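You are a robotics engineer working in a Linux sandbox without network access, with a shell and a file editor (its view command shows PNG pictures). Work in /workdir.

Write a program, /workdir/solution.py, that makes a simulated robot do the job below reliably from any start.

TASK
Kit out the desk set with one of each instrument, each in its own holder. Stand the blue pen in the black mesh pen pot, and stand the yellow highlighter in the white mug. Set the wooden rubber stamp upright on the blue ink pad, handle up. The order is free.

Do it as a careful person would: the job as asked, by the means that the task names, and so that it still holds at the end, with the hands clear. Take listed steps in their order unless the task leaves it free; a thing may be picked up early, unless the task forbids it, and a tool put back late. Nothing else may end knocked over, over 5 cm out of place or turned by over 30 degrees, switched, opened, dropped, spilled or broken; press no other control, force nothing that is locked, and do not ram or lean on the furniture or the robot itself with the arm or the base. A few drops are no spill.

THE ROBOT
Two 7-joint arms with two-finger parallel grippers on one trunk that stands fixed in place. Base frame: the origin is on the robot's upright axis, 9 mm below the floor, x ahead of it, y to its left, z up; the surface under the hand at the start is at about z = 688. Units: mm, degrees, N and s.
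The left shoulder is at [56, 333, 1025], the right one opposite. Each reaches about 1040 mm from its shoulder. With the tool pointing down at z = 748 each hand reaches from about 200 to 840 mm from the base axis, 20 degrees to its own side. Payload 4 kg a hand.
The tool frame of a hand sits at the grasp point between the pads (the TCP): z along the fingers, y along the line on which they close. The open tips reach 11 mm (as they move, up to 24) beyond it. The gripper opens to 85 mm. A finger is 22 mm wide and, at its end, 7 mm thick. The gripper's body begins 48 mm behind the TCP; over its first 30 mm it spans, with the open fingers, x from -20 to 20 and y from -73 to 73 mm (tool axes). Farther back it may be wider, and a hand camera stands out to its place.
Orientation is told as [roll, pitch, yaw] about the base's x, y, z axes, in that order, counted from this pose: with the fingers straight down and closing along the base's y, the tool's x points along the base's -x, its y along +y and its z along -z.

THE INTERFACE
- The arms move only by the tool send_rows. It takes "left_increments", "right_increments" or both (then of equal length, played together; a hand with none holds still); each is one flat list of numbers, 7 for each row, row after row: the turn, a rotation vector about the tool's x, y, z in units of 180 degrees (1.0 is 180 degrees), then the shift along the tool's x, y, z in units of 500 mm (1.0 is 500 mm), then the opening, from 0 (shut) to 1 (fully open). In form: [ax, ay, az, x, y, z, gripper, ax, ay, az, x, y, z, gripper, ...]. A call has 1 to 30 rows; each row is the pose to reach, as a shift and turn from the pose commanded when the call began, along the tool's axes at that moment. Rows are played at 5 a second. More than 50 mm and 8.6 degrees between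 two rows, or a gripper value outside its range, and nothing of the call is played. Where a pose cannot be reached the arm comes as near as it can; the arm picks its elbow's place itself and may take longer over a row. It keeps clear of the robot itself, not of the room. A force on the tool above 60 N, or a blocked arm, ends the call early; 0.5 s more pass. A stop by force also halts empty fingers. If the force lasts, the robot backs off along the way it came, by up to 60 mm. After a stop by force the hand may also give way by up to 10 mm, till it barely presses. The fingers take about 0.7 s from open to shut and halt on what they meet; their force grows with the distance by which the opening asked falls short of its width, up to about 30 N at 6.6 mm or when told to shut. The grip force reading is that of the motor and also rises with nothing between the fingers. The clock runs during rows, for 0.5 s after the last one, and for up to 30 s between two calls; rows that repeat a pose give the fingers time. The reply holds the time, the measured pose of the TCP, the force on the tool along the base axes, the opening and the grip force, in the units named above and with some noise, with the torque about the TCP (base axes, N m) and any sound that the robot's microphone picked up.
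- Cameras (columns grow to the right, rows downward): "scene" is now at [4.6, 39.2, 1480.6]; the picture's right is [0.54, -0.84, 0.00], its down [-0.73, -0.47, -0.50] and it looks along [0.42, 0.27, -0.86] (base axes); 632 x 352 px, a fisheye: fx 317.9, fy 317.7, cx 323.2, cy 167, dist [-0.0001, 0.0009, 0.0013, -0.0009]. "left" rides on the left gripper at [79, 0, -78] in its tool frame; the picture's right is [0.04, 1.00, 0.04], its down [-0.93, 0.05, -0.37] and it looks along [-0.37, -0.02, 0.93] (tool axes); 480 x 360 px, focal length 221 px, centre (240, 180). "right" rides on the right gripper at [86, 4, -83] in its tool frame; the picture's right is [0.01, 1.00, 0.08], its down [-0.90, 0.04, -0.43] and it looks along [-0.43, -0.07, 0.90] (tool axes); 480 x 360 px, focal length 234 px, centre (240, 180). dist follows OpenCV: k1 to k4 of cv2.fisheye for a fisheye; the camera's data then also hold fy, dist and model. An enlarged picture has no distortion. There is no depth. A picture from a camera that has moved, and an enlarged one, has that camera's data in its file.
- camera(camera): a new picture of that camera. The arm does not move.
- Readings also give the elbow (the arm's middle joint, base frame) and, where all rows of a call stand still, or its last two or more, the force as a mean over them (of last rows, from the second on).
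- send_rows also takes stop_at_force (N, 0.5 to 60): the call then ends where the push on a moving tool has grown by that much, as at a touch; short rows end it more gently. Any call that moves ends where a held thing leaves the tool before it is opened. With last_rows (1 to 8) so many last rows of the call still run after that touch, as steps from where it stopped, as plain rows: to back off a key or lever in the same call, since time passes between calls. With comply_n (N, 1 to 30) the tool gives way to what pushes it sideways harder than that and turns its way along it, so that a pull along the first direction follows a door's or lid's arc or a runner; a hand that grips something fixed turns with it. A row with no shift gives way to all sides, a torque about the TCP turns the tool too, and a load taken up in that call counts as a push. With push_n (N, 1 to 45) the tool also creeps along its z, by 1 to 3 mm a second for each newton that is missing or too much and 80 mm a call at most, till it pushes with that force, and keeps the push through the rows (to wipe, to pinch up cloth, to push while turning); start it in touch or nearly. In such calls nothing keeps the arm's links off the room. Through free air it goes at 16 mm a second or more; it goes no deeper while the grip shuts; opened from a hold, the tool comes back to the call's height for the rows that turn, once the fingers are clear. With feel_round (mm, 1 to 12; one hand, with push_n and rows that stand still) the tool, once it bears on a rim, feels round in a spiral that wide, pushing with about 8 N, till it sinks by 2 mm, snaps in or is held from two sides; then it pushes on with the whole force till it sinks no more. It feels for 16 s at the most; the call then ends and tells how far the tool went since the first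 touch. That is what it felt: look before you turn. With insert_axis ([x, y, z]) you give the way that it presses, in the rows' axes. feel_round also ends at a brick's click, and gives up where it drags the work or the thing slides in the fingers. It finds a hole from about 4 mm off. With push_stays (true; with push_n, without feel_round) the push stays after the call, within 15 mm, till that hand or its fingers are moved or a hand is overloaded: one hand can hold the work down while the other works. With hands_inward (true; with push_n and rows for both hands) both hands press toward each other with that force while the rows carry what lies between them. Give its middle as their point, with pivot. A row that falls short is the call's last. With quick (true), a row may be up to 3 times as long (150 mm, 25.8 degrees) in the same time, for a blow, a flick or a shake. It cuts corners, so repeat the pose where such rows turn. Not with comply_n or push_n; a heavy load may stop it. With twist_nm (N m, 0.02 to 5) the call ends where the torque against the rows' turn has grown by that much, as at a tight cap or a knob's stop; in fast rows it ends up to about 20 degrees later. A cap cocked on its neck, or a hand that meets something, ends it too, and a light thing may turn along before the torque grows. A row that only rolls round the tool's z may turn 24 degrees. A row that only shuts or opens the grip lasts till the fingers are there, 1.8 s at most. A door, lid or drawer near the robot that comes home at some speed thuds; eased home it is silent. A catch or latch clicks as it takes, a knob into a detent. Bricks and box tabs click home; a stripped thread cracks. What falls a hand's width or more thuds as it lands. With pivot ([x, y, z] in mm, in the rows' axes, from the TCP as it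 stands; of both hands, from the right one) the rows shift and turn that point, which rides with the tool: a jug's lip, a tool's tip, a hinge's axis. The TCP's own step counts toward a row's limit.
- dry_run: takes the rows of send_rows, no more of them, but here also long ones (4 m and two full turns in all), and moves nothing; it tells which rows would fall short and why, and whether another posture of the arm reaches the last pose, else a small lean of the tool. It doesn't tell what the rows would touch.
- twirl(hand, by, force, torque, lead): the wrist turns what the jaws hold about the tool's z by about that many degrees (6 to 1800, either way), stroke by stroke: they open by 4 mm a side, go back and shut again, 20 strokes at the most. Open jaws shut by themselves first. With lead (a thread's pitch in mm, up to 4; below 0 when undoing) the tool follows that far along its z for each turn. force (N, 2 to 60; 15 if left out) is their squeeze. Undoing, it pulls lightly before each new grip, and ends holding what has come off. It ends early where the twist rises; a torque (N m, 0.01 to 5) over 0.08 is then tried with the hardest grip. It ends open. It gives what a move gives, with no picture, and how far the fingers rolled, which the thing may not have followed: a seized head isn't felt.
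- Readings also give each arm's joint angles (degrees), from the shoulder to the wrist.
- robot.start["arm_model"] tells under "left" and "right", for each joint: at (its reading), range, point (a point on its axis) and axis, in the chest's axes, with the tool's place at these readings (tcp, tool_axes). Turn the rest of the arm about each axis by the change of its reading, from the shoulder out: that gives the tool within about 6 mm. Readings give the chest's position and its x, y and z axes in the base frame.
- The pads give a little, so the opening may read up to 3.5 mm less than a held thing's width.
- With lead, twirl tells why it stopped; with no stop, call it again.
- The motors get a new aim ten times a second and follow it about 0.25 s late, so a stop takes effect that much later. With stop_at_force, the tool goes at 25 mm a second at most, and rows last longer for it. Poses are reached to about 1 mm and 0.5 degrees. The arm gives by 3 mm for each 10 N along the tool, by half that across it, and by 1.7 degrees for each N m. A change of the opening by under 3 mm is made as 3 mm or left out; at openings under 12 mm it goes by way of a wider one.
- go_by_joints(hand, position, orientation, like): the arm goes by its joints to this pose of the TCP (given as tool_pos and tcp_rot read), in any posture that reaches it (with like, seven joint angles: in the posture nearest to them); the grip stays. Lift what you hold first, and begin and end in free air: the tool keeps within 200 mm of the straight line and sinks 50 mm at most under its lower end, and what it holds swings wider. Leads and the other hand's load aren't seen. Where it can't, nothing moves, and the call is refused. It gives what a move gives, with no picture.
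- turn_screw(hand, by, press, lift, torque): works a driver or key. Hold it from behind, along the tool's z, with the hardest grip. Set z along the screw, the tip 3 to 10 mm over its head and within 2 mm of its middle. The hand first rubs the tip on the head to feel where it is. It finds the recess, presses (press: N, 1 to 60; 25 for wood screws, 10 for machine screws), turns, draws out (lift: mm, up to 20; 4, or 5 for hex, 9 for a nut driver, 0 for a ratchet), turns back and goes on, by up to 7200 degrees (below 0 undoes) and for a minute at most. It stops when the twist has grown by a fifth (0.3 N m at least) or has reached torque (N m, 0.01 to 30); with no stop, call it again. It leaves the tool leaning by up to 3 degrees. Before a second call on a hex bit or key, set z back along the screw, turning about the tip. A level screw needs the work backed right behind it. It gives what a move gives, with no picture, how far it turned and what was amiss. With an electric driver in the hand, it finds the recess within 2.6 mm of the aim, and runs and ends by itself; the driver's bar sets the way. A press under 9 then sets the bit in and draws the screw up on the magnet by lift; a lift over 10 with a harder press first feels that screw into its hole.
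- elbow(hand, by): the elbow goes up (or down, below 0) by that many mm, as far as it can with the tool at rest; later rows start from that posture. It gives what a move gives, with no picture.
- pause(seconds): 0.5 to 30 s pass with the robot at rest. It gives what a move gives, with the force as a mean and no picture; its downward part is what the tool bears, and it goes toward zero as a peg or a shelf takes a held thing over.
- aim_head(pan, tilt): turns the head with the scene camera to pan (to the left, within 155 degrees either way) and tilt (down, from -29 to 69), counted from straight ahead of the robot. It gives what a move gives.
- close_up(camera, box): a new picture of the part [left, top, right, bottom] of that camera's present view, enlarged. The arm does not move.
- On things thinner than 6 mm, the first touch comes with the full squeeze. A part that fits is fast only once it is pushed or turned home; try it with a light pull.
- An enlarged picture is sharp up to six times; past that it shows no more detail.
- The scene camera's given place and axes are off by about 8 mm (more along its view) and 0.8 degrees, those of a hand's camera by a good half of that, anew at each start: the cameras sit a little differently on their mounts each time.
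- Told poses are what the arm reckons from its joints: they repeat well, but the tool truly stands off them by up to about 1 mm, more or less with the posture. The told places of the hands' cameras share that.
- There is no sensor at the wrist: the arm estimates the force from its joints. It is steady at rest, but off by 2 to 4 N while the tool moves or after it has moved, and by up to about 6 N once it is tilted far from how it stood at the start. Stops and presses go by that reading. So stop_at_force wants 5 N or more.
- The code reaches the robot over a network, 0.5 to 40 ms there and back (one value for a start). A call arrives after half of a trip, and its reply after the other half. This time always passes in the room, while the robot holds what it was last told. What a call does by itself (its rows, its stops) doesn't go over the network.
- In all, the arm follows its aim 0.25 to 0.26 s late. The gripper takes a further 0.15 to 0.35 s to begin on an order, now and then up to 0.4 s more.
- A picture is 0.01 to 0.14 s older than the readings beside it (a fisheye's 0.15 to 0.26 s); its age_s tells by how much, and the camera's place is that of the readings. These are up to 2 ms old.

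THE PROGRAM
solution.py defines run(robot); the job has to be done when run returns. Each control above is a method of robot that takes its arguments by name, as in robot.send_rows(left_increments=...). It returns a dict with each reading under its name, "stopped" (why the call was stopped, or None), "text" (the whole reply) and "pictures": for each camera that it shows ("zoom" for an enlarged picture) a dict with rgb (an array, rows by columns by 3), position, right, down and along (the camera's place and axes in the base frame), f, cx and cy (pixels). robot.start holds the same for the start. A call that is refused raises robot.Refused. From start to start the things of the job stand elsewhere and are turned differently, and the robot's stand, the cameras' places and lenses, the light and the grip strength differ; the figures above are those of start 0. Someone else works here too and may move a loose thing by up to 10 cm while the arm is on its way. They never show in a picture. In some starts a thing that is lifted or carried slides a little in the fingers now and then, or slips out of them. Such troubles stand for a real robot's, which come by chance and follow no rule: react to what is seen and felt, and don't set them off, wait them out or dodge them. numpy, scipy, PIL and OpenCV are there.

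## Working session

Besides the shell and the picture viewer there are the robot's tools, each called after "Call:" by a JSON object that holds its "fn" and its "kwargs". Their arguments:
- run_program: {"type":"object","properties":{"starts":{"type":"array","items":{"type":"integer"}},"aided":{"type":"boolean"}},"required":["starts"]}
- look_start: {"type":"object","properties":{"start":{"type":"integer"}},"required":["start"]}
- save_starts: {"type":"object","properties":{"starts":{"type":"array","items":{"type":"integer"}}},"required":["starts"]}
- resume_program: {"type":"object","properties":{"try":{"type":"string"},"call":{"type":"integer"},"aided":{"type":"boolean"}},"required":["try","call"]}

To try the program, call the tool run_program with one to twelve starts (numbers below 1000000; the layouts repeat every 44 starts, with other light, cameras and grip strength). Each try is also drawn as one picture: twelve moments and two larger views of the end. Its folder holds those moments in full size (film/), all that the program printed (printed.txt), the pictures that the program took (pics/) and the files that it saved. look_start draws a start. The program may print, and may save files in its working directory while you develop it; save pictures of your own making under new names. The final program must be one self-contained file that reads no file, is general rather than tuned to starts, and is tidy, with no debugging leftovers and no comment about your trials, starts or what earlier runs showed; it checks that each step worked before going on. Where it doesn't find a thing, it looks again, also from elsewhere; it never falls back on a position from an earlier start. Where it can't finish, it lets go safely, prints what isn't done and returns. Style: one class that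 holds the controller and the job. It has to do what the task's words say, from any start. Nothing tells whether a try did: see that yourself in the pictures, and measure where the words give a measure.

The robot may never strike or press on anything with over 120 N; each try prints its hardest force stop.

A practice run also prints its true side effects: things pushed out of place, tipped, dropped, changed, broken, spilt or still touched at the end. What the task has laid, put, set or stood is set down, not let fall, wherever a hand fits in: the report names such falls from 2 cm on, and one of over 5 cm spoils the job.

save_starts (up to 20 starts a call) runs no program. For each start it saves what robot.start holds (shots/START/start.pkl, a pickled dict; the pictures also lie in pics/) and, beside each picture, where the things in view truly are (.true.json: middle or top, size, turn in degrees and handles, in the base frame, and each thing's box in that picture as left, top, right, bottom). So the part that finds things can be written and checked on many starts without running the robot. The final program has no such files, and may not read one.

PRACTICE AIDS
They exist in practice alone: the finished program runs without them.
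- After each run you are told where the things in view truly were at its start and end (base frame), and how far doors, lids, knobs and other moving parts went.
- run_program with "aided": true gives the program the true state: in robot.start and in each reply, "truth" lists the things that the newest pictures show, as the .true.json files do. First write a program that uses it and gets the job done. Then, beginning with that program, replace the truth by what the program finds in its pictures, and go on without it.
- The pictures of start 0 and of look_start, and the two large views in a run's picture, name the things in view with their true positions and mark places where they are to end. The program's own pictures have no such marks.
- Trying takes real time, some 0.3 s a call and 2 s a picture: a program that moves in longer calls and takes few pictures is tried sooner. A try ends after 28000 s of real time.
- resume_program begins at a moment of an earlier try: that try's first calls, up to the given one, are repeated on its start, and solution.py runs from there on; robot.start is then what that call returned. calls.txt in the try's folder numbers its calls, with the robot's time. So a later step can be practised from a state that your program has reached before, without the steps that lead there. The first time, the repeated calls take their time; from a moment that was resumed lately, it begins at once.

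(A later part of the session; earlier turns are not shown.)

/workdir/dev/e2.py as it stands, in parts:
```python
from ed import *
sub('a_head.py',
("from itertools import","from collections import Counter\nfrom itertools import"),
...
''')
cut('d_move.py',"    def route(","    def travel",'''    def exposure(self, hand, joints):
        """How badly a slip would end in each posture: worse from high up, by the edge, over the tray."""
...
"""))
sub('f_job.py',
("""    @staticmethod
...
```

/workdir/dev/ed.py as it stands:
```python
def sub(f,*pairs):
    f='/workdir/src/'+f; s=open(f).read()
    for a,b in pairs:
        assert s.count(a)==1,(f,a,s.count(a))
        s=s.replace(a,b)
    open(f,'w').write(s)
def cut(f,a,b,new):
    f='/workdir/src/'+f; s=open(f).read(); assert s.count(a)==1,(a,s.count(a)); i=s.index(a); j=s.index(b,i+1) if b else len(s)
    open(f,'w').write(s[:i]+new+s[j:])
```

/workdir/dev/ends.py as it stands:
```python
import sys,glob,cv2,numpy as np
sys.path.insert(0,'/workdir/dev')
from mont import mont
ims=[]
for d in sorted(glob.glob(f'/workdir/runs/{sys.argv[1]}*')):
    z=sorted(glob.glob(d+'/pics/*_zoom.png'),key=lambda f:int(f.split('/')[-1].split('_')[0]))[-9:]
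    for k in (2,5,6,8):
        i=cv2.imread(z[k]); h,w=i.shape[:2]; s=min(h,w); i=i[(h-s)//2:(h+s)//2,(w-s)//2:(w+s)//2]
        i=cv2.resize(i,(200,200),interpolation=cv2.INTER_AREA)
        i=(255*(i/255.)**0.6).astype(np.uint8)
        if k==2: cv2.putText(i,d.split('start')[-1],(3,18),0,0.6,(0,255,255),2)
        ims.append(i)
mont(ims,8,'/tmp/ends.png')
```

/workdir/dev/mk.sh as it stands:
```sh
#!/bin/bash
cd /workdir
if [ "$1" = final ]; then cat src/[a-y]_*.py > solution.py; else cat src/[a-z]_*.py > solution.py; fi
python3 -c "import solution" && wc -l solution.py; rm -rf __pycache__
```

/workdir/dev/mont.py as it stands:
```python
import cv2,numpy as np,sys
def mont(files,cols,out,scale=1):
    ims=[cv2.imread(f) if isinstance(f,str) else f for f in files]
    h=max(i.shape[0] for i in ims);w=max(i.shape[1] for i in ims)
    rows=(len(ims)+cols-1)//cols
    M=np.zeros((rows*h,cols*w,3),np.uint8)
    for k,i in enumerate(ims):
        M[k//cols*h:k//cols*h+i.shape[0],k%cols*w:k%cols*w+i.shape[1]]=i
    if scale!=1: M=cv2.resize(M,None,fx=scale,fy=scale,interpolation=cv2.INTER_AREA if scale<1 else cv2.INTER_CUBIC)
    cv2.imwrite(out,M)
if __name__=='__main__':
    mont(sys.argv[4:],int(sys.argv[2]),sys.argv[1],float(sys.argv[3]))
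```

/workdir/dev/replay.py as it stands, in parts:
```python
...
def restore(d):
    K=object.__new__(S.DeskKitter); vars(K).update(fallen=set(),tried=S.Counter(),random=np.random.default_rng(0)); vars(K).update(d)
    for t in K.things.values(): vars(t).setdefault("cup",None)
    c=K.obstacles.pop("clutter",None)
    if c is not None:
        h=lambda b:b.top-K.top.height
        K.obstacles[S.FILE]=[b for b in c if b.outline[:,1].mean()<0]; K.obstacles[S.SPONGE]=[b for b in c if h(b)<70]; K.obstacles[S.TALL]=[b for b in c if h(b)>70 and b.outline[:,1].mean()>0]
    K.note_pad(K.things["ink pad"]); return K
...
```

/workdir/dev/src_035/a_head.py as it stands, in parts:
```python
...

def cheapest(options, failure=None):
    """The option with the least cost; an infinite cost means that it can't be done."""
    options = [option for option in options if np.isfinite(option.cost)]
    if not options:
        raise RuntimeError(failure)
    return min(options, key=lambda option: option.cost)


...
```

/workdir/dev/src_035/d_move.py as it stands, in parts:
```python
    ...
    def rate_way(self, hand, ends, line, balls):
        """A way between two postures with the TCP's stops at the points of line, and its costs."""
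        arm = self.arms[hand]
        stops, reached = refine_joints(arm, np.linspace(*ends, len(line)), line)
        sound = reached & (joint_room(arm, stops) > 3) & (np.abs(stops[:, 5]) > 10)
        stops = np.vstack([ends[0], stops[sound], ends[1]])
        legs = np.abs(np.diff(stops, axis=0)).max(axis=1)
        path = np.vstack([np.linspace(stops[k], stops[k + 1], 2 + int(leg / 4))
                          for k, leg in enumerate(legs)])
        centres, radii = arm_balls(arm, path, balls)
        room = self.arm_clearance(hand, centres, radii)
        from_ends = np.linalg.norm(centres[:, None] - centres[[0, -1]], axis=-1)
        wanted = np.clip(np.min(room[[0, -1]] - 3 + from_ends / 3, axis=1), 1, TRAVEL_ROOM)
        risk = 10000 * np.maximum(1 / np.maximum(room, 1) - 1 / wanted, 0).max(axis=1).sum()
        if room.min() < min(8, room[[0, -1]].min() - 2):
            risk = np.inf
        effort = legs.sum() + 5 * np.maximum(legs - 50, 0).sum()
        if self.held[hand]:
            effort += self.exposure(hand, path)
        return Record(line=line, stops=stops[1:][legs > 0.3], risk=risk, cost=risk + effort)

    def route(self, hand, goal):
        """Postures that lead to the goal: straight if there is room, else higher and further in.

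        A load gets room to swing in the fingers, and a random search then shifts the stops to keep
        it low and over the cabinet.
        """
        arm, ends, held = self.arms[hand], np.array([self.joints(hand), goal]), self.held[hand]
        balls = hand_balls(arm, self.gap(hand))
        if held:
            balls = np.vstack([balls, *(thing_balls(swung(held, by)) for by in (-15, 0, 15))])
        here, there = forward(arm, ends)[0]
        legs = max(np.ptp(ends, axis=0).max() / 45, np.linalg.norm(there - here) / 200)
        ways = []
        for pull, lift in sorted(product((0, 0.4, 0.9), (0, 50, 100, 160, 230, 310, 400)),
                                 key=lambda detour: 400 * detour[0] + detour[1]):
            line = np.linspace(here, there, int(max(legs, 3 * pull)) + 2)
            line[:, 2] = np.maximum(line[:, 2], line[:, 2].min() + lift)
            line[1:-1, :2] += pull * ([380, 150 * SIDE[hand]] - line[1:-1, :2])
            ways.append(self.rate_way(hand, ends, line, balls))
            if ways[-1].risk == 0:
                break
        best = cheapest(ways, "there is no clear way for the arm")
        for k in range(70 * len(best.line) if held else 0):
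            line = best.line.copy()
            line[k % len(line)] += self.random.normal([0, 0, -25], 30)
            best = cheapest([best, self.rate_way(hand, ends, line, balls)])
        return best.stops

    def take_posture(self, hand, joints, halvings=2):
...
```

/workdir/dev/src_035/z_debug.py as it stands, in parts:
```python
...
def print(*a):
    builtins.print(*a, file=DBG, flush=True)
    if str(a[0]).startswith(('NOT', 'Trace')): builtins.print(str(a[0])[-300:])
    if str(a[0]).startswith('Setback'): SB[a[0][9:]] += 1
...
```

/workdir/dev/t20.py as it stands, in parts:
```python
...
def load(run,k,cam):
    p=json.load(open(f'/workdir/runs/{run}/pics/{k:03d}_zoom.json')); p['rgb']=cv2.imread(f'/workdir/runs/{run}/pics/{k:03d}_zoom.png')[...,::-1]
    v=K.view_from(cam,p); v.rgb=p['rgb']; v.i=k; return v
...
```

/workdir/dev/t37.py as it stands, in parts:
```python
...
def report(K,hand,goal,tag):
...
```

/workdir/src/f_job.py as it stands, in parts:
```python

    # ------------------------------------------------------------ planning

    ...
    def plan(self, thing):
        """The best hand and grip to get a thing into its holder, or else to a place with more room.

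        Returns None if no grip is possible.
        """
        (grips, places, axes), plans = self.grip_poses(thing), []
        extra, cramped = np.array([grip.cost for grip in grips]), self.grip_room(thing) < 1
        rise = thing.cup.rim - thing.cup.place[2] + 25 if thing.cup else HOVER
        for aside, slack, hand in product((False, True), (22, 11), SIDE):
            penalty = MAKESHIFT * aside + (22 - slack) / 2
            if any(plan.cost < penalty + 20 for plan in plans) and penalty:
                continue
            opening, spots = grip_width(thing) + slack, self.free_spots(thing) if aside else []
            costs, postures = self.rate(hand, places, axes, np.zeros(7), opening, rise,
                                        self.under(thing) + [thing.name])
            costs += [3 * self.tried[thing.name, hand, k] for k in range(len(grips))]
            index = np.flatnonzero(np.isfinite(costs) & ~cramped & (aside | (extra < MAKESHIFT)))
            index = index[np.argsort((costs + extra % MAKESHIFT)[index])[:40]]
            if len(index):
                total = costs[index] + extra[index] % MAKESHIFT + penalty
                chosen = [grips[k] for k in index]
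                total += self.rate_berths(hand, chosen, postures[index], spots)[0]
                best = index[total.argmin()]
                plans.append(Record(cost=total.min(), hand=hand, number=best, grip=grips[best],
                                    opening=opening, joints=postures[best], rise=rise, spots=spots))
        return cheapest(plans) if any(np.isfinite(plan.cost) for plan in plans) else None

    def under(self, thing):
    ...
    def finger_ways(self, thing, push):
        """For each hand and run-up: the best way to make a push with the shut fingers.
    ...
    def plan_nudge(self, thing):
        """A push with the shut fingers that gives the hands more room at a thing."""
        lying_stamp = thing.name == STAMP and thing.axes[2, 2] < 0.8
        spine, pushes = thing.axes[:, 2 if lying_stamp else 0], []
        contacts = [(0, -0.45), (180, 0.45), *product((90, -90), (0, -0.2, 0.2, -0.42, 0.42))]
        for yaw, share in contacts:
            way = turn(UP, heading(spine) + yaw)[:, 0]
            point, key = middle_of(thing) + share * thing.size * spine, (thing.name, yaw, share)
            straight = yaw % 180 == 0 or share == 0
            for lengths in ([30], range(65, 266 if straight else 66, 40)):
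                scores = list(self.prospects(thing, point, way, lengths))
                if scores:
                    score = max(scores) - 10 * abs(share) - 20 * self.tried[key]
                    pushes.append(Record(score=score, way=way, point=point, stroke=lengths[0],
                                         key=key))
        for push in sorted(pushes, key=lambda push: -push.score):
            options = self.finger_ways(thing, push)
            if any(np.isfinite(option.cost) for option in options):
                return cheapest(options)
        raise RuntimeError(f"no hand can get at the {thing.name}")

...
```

```bash
cd /workdir; cat > /tmp/e.py <<'EOF'
import sys; sys.path.insert(0,'/workdir/dev')
from ed import *
sub('d_move.py',
('''        if room.min() < min(8, room[[0, -1]].min() - 2):
            risk = np.inf
''','''        lack = min(8, room[[0, -1]].min() - 2) - room.min()
        if lack > 0:
            risk += 1e6 + 1e4 * lack
'''),
('''        return Record(line=line, stops=stops[1:][legs > 0.3], risk=risk, cost=risk + effort)
''','''        return Record(line=line, stops=stops[1:][legs > 0.3], blocked=lack > 0, risk=risk,
                      cost=risk + effort)
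'''),
('''        A load gets room to swing in the fingers, and a random search then shifts the stops to keep
        it low and over the cabinet.
''','''        A random search then shifts the stops to free a blocked way, or to keep a load low and over
        the cabinet. A load gets room to swing in the fingers.
'''),
('''        best = cheapest(ways, "there is no clear way for the arm")
        for k in range(70 * len(best.line) if held else 0):
''','''        best = cheapest(ways)
        for k in range(70 * len(best.line) if held or best.blocked else 0):
'''),
('''        return best.stops
''','''        if best.blocked:
            raise RuntimeError("there is no clear way for the arm")
        return best.stops
'''))
cut('a_head.py','def cheapest(','# -----------','''def cheapest(options):
    """The option with the least cost, or None; an infinite cost means that it can't be done."""
    options = [option for option in options if np.isfinite(option.cost)]
    return min(options, key=lambda option: option.cost, default=None)


''')
sub('f_job.py',('''        return cheapest(plans) if any(np.isfinite(plan.cost) for plan in plans) else None
''','''        return cheapest(plans)
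'''),
('''            options = self.finger_ways(thing, push)
            if any(np.isfinite(option.cost) for option in options):
                return cheapest(options)
''','''            best = cheapest(self.finger_ways(thing, push))
            if best:
                return best
'''))
EOF
grep -q "best.blocked" src/d_move.py || python3 /tmp/e.py; grep -n "cheapest(" src/*.py; cd dev; python3 - <<'EOF'
from t37 import *
for f in ('219','141'):
  st,hand,goal=pickle.load(open(f'/tmp/s{f}.pkl','rb'))
  for seed in range(4):
    K=restore(st); K.random=np.random.default_rng(seed); print(f,np.array(report(K,hand,goal,f)))
EOF
timeout 400 python3 t37.py
```

```text
src/a_head.py:161:def cheapest(options):
src/d_move.py:109:        best = cheapest(ways)
src/d_move.py:113:            best = cheapest([best, self.rate_way(hand, ends, line, balls)])
src/f_job.py:137:        return cheapest(plans)
src/f_job.py:218:            best = cheapest(self.finger_ways(thing, push))
219 [  1.7   5.  223.  172.6  16.1  15.2  -2.    0. ]
219 [  1.7   5.  230.2 172.6  16.1  15.2  -2.    0. ]
219 [  1.8   5.  230.2 165.9  16.1  15.2  -2.    0. ]
219 [  1.8   5.  237.2 162.9  16.1  15.2  -2.    0. ]
141 [  1.8   5.  207.4 164.9  30.7   3.5  -0.4  -0. ]
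141 [  1.8   5.  203.4 158.8  27.3   3.5  -0.4  -3.4]
141 [  1.8   5.  197.  161.   30.7   3.5  -0.4   0. ]
141 [  1.8   5.  204.3 160.7  29.3   3.5  -0.4  -1.4]
141 [  1.6   5.  200.4 161.8  30.7   3.5  -0.4   0. ]
time stops maxh meanh | room arm, load, swung, arm loss; percentiles 0 10 50 90 100
[[  0.9   4.  182.1 141.1  24.7  28.7   8.   -0.3]
 [  1.    4.  209.1 165.2  34.8  37.2  21.8   0. ]
 [  1.8   5.  252.8 184.1  51.2  41.1  30.9  11.2]
 [  2.7   5.  286.7 207.7  74.3  43.6  41.8  34.3]
 [  3.8   6.  298.7 217.4  76.6  45.2  44.3  36.6]]
[[  0.    2.  443.3 258.7  16.9  -0.3]
 [  0.    3.  451.  277.9  31.7   0. ]
 [  0.    4.  514.  313.4  49.1   9.1]
 [  0.1   6.  543.7 341.4  69.5  29.5]
 [  0.2   7.  553.  444.4  78.5  38.5]]
```

```bash
cd /workdir; dev/mk.sh final; awk 'length>100' solution.py; grep -n -i -E "truth|debug|pickle|open\(|trial|harness" solution.py; cp solution.py dev/final_037.py; rm -rf dev/src_037; cp -r src dev/src_037
```

```text
2004 solution.py
```

Call:
{"fn": "run_program", "kwargs": {"starts": [296,297,298,299,300,301,302,303,304,305,306,307]}}

```text
start 296: the program ran to its end; ended at 367 s after 365 calls; force stops 0; side effects: none; picture: runs/037_start296/film.png
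truly, at the start (base frame, mm): pen middle [308.0, 176.0, 789.0], turned 130.0 degrees; pen pot middle [430.0, -155.0, 836.0], turned 98.0 degrees; highlighter middle [415.0, -703.0, 792.0], turned 55.0 degrees; mug middle [536.0, -131.0, 835.0], turned 98.0 degrees; rubber stamp middle [652.0, 86.0, 825.0], turned -72.0 degrees; ink pad top [548.0, -297.0, 802.0], turned 98.0 degrees; ink pad middle [511.0, -302.0, 796.0], turned 98.0 degrees; out tray middle [501.0, -234.0, 816.0], turned -172.0 degrees
truly, at the end (base frame, mm): pen middle [445.0, -174.0, 860.0], turned 123.0 degrees; pen pot middle [430.0, -155.0, 836.0], turned 98.0 degrees; highlighter middle [549.0, -166.0, 855.0], turned 127.0 degrees; mug middle [536.0, -131.0, 835.0], turned 98.0 degrees; rubber stamp middle [546.0, -298.0, 843.0], turned -81.0 degrees; ink pad top [548.0, -297.0, 802.0], turned 98.0 degrees; surface cleaner trigger middle [434.0, 683.0, 1023.0], turned to -0.0 degrees (shut 0.0, open 20.0); surface cleaner middle [451.0, 648.0, 927.0], turned -64.0 degrees; sponge middle [341.0, 493.0, 801.0]
truly, parts that move: surface cleaner trigger turns from 0 (shut) to 20 (open) degrees: -0 at the start, -0 to -0 on the way, -0 at the end; right stationery cupboard door turns from 0 (shut) to 108 (open) degrees: 0 at the start, 0 to 0 on the way, 0 at the end; middle stationery cupboard door turns from 0 (shut) to 108 (open) degrees: 0 at the start, 0 to 0 on the way, 0 at the end
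Setback: the highlighter has slipped from the fingers
Done: stamp to the ink pad
Done: highlighter to the mug
Done: pen to the pen pot

start 297: the program ran to its end; ended at 421 s after 432 calls; force stops 0; side effects: none; picture: runs/037_start297/film.png
truly, at the start (base frame, mm): pen middle [438.0, 326.0, 785.0], turned 69.0 degrees; pen pot middle [527.0, 6.0, 833.0], turned 95.0 degrees; highlighter middle [393.0, -317.0, 789.0], turned 158.0 degrees; mug middle [639.0, 26.0, 838.0], turned 95.0 degrees; rubber stamp middle [650.0, 179.0, 821.0], turned -82.0 degrees; ink pad top [642.0, -148.0, 798.0], turned 95.0 degrees; out tray middle [597.0, -80.0, 813.0], turned -175.0 degrees; ink pad middle [604.0, -152.0, 792.0], turned 95.0 degrees
truly, at the end (base frame, mm): pen middle [554.0, 13.0, 859.0], turned -165.0 degrees; pen pot middle [528.0, 6.0, 833.0], turned 95.0 degrees; highlighter middle [664.0, 1.0, 861.0], turned 167.0 degrees; mug middle [639.0, 26.0, 838.0], turned 95.0 degrees; rubber stamp middle [641.0, -147.0, 839.0], turned -86.0 degrees; ink pad top [642.0, -148.0, 798.0], turned 95.0 degrees; surface cleaner trigger middle [625.0, 812.0, 1020.0], turned to -0.0 degrees (shut 0.0, open 20.0); magazine file middle [622.0, -666.0, 934.0], turned -89.0 degrees; sponge middle [570.0, 547.0, 797.0]
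truly, parts that move: surface cleaner trigger turns from 0 (shut) to 20 (open) degrees: -0 at the start, -0 to -0 on the way, -0 at the end; right stationery cupboard door turns from 0 (shut) to 108 (open) degrees: 0 at the start, 0 to 0 on the way, 0 at the end; middle stationery cupboard door turns from 0 (shut) to 108 (open) degrees: 0 at the start, 0 to 0 on the way, 0 at the end
Done: stamp to the ink pad
Done: highlighter to the mug
Done: pen to the pen pot

start 298: the program ran to its end; ended at 345 s after 333 calls; force stops 0; side effects: none; picture: runs/037_start298/film.png
truly, at the start (base frame, mm): pen middle [635.0, 185.0, 782.0], turned -94.0 degrees; pen pot middle [512.0, -51.0, 834.0], turned 82.0 degrees; highlighter middle [306.0, -543.0, 787.0], turned -89.0 degrees; mug middle [635.0, -59.0, 835.0], turned 82.0 degrees; rubber stamp middle [437.0, 280.0, 819.0], turned -166.0 degrees; ink pad top [591.0, -242.0, 798.0], turned 82.0 degrees; out tray middle [565.0, -160.0, 813.0], turned 172.0 degrees; ink pad middle [554.0, -237.0, 791.0], turned 82.0 degrees; sponge middle [395.0, 420.0, 795.0]
truly, at the end (base frame, mm): pen middle [537.0, -38.0, 860.0], turned -148.0 degrees; pen pot middle [512.0, -51.0, 834.0], turned 82.0 degrees; highlighter middle [654.0, -74.0, 857.0], turned -167.0 degrees; mug middle [635.0, -59.0, 835.0], turned 82.0 degrees; rubber stamp middle [590.0, -241.0, 839.0], turned 81.0 degrees; ink pad top [591.0, -242.0, 798.0], turned 82.0 degrees; surface cleaner trigger middle [450.0, 591.0, 1019.0], turned to -0.0 degrees (shut 0.0, open 20.0); surface cleaner middle [475.0, 561.0, 922.0], turned -50.0 degrees; sponge middle [395.0, 420.0, 795.0]
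truly, parts that move: surface cleaner trigger turns from 0 (shut) to 20 (open) degrees: -0 at the start, -0 to -0 on the way, -0 at the end; right stationery cupboard door turns from 0 (shut) to 108 (open) degrees: 0 at the start, 0 to 0 on the way, 0 at the end
Done: stamp to the ink pad
Done: highlighter to the mug
Done: pen to the pen pot

start 299: the program ran to its end; ended at 350 s after 333 calls; force stops 0; side effects: none; picture: runs/037_start299/film.png
truly, at the start (base frame, mm): pen middle [434.0, 64.0, 709.0], turned -7.0 degrees; pen pot middle [451.0, -53.0, 758.0], turned 86.0 degrees; highlighter middle [508.0, -549.0, 712.0], turned 111.0 degrees; mug middle [551.0, -50.0, 756.0], turned 86.0 degrees; rubber stamp middle [563.0, 271.0, 741.0], turned -121.0 degrees; ink pad top [530.0, -203.0, 720.0], turned 86.0 degrees; ink pad middle [497.0, -201.0, 715.0], turned 86.0 degrees; out tray middle [501.0, -137.0, 733.0], turned 176.0 degrees
truly, at the end (base frame, mm): pen middle [477.0, -66.0, 783.0], turned 151.0 degrees; pen pot middle [453.0, -54.0, 758.0], turned 87.0 degrees; highlighter middle [567.0, -57.0, 777.0], turned 34.0 degrees; mug middle [551.0, -50.0, 756.0], turned 86.0 degrees; rubber stamp middle [528.0, -203.0, 758.0], turned -94.0 degrees; ink pad top [530.0, -203.0, 720.0], turned 86.0 degrees; surface cleaner trigger middle [456.0, 526.0, 922.0], turned to -0.0 degrees (shut 0.0, open 20.0); surface cleaner middle [491.0, 520.0, 835.0], turned -10.0 degrees
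truly, parts that move: surface cleaner trigger turns from 0 (shut) to 20 (open) degrees: -0 at the start, -0 to -0 on the way, -0 at the end; right stationery cupboard door turns from 0 (shut) to 108 (open) degrees: 0 at the start, 0 to 0 on the way, 0 at the end; middle stationery cupboard door turns from 0 (shut) to 108 (open) degrees: 0 at the start, 0 to 0 on the way, 0 at the end
Done: stamp to the ink pad
Done: highlighter to the mug
Done: pen to the pen pot

start 300: the program ran to its end; ended at 363 s after 337 calls; force stops 0; side effects: none; picture: runs/037_start300/film.png
truly, at the start (base frame, mm): pen middle [353.0, 453.0, 793.0], turned 81.0 degrees; pen pot middle [493.0, 64.0, 841.0], turned 85.0 degrees; highlighter middle [601.0, -447.0, 796.0], turned -78.0 degrees; mug middle [610.0, 61.0, 840.0], turned 85.0 degrees; rubber stamp middle [403.0, 223.0, 829.0], turned -8.0 degrees; ink pad top [581.0, -115.0, 806.0], turned 85.0 degrees; out tray middle [547.0, -37.0, 822.0], turned 175.0 degrees; ink pad middle [541.0, -111.0, 800.0], turned 85.0 degrees; surface cleaner trigger middle [572.0, 618.0, 1028.0], turned to -0.0 degrees (shut 0.0, open 20.0); sponge middle [510.0, 471.0, 805.0]
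truly, at the end (base frame, mm): pen middle [517.0, 59.0, 866.0], turned 163.0 degrees; pen pot middle [493.0, 64.0, 841.0], turned 85.0 degrees; highlighter middle [612.0, 63.0, 860.0], turned -104.0 degrees; mug middle [610.0, 61.0, 840.0], turned 85.0 degrees; rubber stamp middle [582.0, -115.0, 848.0], turned -97.0 degrees; ink pad top [581.0, -115.0, 806.0], turned 85.0 degrees; surface cleaner trigger middle [572.0, 618.0, 1028.0], turned to -0.0 degrees (shut 0.0, open 20.0); surface cleaner middle [565.0, 579.0, 931.0], turned -101.0 degrees; sponge middle [510.0, 471.0, 805.0]
truly, parts that move: surface cleaner trigger turns from 0 (shut) to 20 (open) degrees: -0 at the start, -0 to -0 on the way, -0 at the end; left stationery cupboard door turns from 0 (shut) to 108 (open) degrees: 0 at the start, 0 to 0 on the way, 0 at the end
Done: stamp to the ink pad
Done: highlighter to the mug
Done: pen to the pen pot

start 301: the program ran to its end; ended at 369 s after 337 calls; force stops 0; side effects: none; picture: runs/037_start301/film.png
truly, at the start (base frame, mm): pen middle [315.0, 258.0, 771.0], turned -113.0 degrees; pen pot middle [391.0, 72.0, 824.0], turned 89.0 degrees; highlighter middle [450.0, -434.0, 775.0], turned 55.0 degrees; mug middle [510.0, 79.0, 821.0], turned 89.0 degrees; rubber stamp middle [488.0, 404.0, 807.0], turned -100.0 degrees; ink pad top [494.0, -102.0, 785.0], turned 89.0 degrees; sponge middle [339.0, 441.0, 782.0]; surface cleaner trigger middle [428.0, 697.0, 1003.0], turned to -0.0 degrees (shut 0.0, open 20.0); ink pad middle [454.0, -102.0, 778.0], turned 89.0 degrees; out tray middle [455.0, -26.0, 800.0], turned 179.0 degrees; surface cleaner middle [446.0, 663.0, 908.0], turned -61.0 degrees
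truly, at the end (base frame, mm): pen middle [379.0, 46.0, 852.0], turned 65.0 degrees; pen pot middle [391.0, 72.0, 824.0], turned 89.0 degrees; highlighter middle [503.0, 81.0, 843.0], turned 107.0 degrees; mug middle [510.0, 79.0, 821.0], turned 89.0 degrees; rubber stamp middle [491.0, -102.0, 826.0], turned -90.0 degrees; ink pad top [494.0, -102.0, 785.0], turned 89.0 degrees; surface cleaner trigger middle [428.0, 697.0, 1003.0], turned to -0.0 degrees (shut 0.0, open 20.0); surface cleaner middle [446.0, 663.0, 908.0], turned -61.0 degrees; sponge middle [339.0, 441.0, 782.0]
truly, parts that move: surface cleaner trigger turns from 0 (shut) to 20 (open) degrees: -0 at the start, -0 to -0 on the way, -0 at the end; left stationery cupboard door turns from 0 (shut) to 108 (open) degrees: 0 at the start, 0 to 0 on the way, 0 at the end
Done: stamp to the ink pad
Done: highlighter to the mug
Done: pen to the pen pot

start 302: the program ran to its end; ended at 355 s after 341 calls; force stops 0; side effects: none; picture: runs/037_start302/film.png
truly, at the start (base frame, mm): pen middle [443.0, 358.0, 753.0], turned 121.0 degrees; pen pot middle [452.0, 110.0, 804.0], turned 89.0 degrees; highlighter middle [589.0, -376.0, 757.0], turned 47.0 degrees; mug middle [568.0, 118.0, 805.0], turned 89.0 degrees; rubber stamp middle [663.0, 272.0, 788.0], turned 38.0 degrees; ink pad top [552.0, -60.0, 765.0], turned 89.0 degrees; ink pad middle [513.0, -59.0, 759.0], turned 89.0 degrees; out tray middle [514.0, 15.0, 782.0], turned 179.0 degrees
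truly, at the end (base frame, mm): pen middle [479.0, 104.0, 830.0], turned 164.0 degrees; pen pot middle [453.0, 110.0, 804.0], turned 89.0 degrees; highlighter middle [562.0, 118.0, 827.0], turned -73.0 degrees; mug middle [568.0, 118.0, 805.0], turned 89.0 degrees; rubber stamp middle [550.0, -61.0, 806.0], turned 89.0 degrees; ink pad top [552.0, -60.0, 765.0], turned 89.0 degrees; surface cleaner trigger middle [511.0, 788.0, 981.0], turned to -0.0 degrees (shut 0.0, open 20.0); magazine file middle [552.0, -630.0, 897.0], turned -76.0 degrees
truly, parts that move: surface cleaner trigger turns from 0 (shut) to 20 (open) degrees: -0 at the start, -0 to -0 on the way, -0 at the end
Done: stamp to the ink pad
Done: highlighter to the mug
Done: pen to the pen pot

start 303: the program ran to its end; ended at 540 s after 474 calls; force stops 0; side effects: none; picture: runs/037_start303/film.png
truly, at the start (base frame, mm): pen middle [356.0, 223.0, 694.0], turned 99.0 degrees; pen pot middle [482.0, -115.0, 741.0], turned 97.0 degrees; highlighter middle [397.0, -302.0, 698.0], turned 95.0 degrees; mug middle [583.0, -94.0, 741.0], turned 97.0 degrees; rubber stamp middle [676.0, 97.0, 726.0], turned -107.0 degrees; ink pad top [586.0, -253.0, 706.0], turned 97.0 degrees; surface cleaner trigger middle [490.0, 379.0, 900.0], turned to -0.0 degrees (shut 0.0, open 20.0); surface cleaner middle [510.0, 351.0, 816.0], turned -54.0 degrees; sponge middle [431.0, 275.0, 705.0]; ink pad middle [555.0, -257.0, 700.0], turned 97.0 degrees; out tray middle [547.0, -192.0, 720.0], turned -173.0 degrees
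truly, at the end (base frame, mm): pen middle [498.0, -135.0, 764.0], turned 129.0 degrees; pen pot middle [482.0, -115.0, 741.0], turned 97.0 degrees; highlighter middle [604.0, -105.0, 762.0], turned 18.0 degrees; mug middle [583.0, -94.0, 741.0], turned 97.0 degrees; rubber stamp middle [585.0, -252.0, 742.0], turned 97.0 degrees; ink pad top [587.0, -253.0, 706.0], turned 97.0 degrees
truly, parts that move: surface cleaner trigger turns from 0 (shut) to 20 (open) degrees: -0 at the start, -0 to -0 on the way, -0 at the end; middle stationery cupboard door turns from 0 (shut) to 108 (open) degrees: 0 at the start, 0 to 0 on the way, 0 at the end; left stationery cupboard door turns from 0 (shut) to 108 (open) degrees: 0 at the start, 0 to 0 on the way, 0 at the end
Setback: the highlighter has slipped from the fingers
Done: stamp to the ink pad
Done: highlighter to the mug
Done: pen to the pen pot

start 304: the program ran to its end; ended at 406 s after 391 calls; force stops 0; side effects: none; picture: runs/037_start304/film.png
truly, at the start (base frame, mm): pen middle [402.0, 330.0, 757.0], turned 78.0 degrees; pen pot middle [496.0, 105.0, 809.0], turned 100.0 degrees; highlighter middle [496.0, -306.0, 759.0], turned -30.0 degrees; mug middle [603.0, 132.0, 802.0], turned 100.0 degrees; rubber stamp middle [606.0, 494.0, 792.0], turned 79.0 degrees; ink pad top [623.0, -35.0, 769.0], turned 100.0 degrees; sponge middle [523.0, 396.0, 768.0]; out tray middle [571.0, 27.0, 784.0], turned -170.0 degrees; ink pad middle [584.0, -42.0, 763.0], turned 100.0 degrees; surface cleaner trigger middle [597.0, 701.0, 985.0], turned to -0.0 degrees (shut 0.0, open 20.0)
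truly, at the end (base frame, mm): pen middle [524.0, 99.0, 837.0], turned 168.0 degrees; pen pot middle [496.0, 105.0, 809.0], turned 100.0 degrees; highlighter middle [619.0, 129.0, 822.0], turned -129.0 degrees; mug middle [603.0, 132.0, 802.0], turned 100.0 degrees; rubber stamp middle [621.0, -34.0, 809.0], turned 95.0 degrees; ink pad top [624.0, -35.0, 769.0], turned 100.0 degrees; surface cleaner trigger middle [597.0, 701.0, 985.0], turned to -0.0 degrees (shut 0.0, open 20.0); surface cleaner middle [604.0, 663.0, 891.0], turned -79.0 degrees
truly, parts that move: surface cleaner trigger turns from 0 (shut) to 20 (open) degrees: -0 at the start, -0 to -0 on the way, -0 at the end; middle stationery cupboard door turns from 0 (shut) to 108 (open) degrees: 0 at the start, 0 to 0 on the way, 0 at the end; left stationery cupboard door turns from 0 (shut) to 108 (open) degrees: 0 at the start, 0 to 0 on the way, 0 at the end
Setback: the pen has slipped from the fingers
Done: stamp to the ink pad
Done: highlighter to the mug
Done: pen to the pen pot

start 305: the program ran to its end; ended at 578 s after 460 calls; force stops 0; side effects: none; picture: runs/037_start305/film.png
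truly, at the start (base frame, mm): pen middle [390.0, 231.0, 687.0], turned -174.0 degrees; pen pot middle [411.0, 66.0, 729.0], turned 88.0 degrees; highlighter middle [348.0, -273.0, 690.0], turned 166.0 degrees; mug middle [505.0, 71.0, 731.0], turned 88.0 degrees; rubber stamp middle [512.0, 254.0, 718.0], turned 83.0 degrees; ink pad top [488.0, -73.0, 698.0], turned 88.0 degrees; ink pad middle [457.0, -72.0, 693.0], turned 88.0 degrees; out tray middle [459.0, -12.0, 710.0], turned 178.0 degrees
truly, at the end (base frame, mm): pen middle [422.0, 86.0, 750.0], turned -119.0 degrees; pen pot middle [411.0, 66.0, 729.0], turned 88.0 degrees; highlighter middle [517.0, 68.0, 751.0], turned 47.0 degrees; mug middle [505.0, 71.0, 731.0], turned 88.0 degrees; rubber stamp middle [483.0, -73.0, 734.0], turned 90.0 degrees; ink pad top [488.0, -73.0, 698.0], turned 88.0 degrees; surface cleaner trigger middle [534.0, 631.0, 890.0], turned to -0.0 degrees (shut 0.0, open 20.0)
truly, parts that move: surface cleaner trigger turns from 0 (shut) to 20 (open) degrees: -0 at the start, -0 to -0 on the way, -0 at the end; middle stationery cupboard door turns from 0 (shut) to 108 (open) degrees: 0 at the start, 0 to 0 on the way, 0 at the end; right stationery cupboard door turns from 0 (shut) to 108 (open) degrees: 0 at the start, 0 to 0 on the way, 0 at the end; left stationery cupboard door turns from 0 (shut) to 108 (open) degrees: 0 at the start, 0 to 0 on the way, 0 at the end
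Setback: the highlighter is no longer where it was
Setback: the highlighter has slipped from the fingers
Done: stamp to the ink pad
Done: highlighter to the mug
Done: pen to the pen pot

start 306: the program ran to its end; ended at 362 s after 343 calls; force stops 0; side effects: none; picture: runs/037_start306/film.png
truly, at the start (base frame, mm): pen middle [456.0, 281.0, 760.0], turned -175.0 degrees; pen pot middle [490.0, 82.0, 806.0], turned 93.0 degrees; highlighter middle [454.0, -314.0, 763.0], turned -161.0 degrees; mug middle [602.0, 92.0, 805.0], turned 93.0 degrees; rubber stamp middle [579.0, 292.0, 795.0], turned 78.0 degrees; ink pad top [594.0, -82.0, 773.0], turned 92.0 degrees; ink pad middle [558.0, -83.0, 767.0], turned 92.0 degrees; out tray middle [555.0, -11.0, 789.0], turned -178.0 degrees
truly, at the end (base frame, mm): pen middle [485.0, 106.0, 830.0], turned 105.0 degrees; pen pot middle [490.0, 82.0, 806.0], turned 93.0 degrees; highlighter middle [598.0, 93.0, 824.0], turned -73.0 degrees; mug middle [602.0, 92.0, 805.0], turned 93.0 degrees; rubber stamp middle [591.0, -83.0, 813.0], turned 93.0 degrees; ink pad top [594.0, -82.0, 773.0], turned 92.0 degrees; surface cleaner trigger middle [459.0, 721.0, 987.0], turned to -0.0 degrees (shut 0.0, open 20.0); surface cleaner middle [496.0, 713.0, 894.0], turned -13.0 degrees; sponge middle [423.0, 499.0, 772.0]
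truly, parts that move: surface cleaner trigger turns from 0 (shut) to 20 (open) degrees: -0 at the start, -0 to -0 on the way, -0 at the end
Done: stamp to the ink pad
Done: highlighter to the mug
Done: pen to the pen pot

start 307: the program ran to its end; ended at 369 s after 339 calls; force stops 0; side effects: none; picture: runs/037_start307/film.png
truly, at the start (base frame, mm): pen middle [657.0, 280.0, 693.0], turned 171.0 degrees; pen pot middle [552.0, -5.0, 739.0], turned 87.0 degrees; highlighter middle [450.0, -367.0, 697.0], turned -124.0 degrees; mug middle [658.0, -2.0, 741.0], turned 87.0 degrees; rubber stamp middle [760.0, 219.0, 726.0], turned 151.0 degrees; ink pad top [636.0, -164.0, 706.0], turned 87.0 degrees; sponge middle [574.0, 381.0, 704.0]; surface cleaner trigger middle [657.0, 558.0, 902.0], turned to -0.0 degrees (shut 0.0, open 20.0); surface cleaner middle [684.0, 536.0, 816.0], turned -40.0 degrees
truly, at the end (base frame, mm): pen middle [545.0, -26.0, 762.0], turned -106.0 degrees; pen pot middle [552.0, -5.0, 739.0], turned 87.0 degrees; highlighter middle [662.0, -1.0, 761.0], turned 77.0 degrees; mug middle [658.0, -2.0, 741.0], turned 87.0 degrees; rubber stamp middle [636.0, -165.0, 743.0], turned 87.0 degrees; ink pad top [636.0, -164.0, 706.0], turned 87.0 degrees
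truly, parts that move: surface cleaner trigger turns from 0 (shut) to 20 (open) degrees: -0 at the start, -0 to -0 on the way, -0 at the end; right stationery cupboard door turns from 0 (shut) to 108 (open) degrees: 0 at the start, 0 to 0 on the way, 0 at the end; left stationery cupboard door turns from 0 (shut) to 108 (open) degrees: 0 at the start, 0 to 0 on the way, 0 at the end
Done: stamp to the ink pad
Done: highlighter to the mug
Done: pen to the pen pot
```

```bash
cd /workdir; python3 dev/ends.py 037
```

```text
(no output)
```

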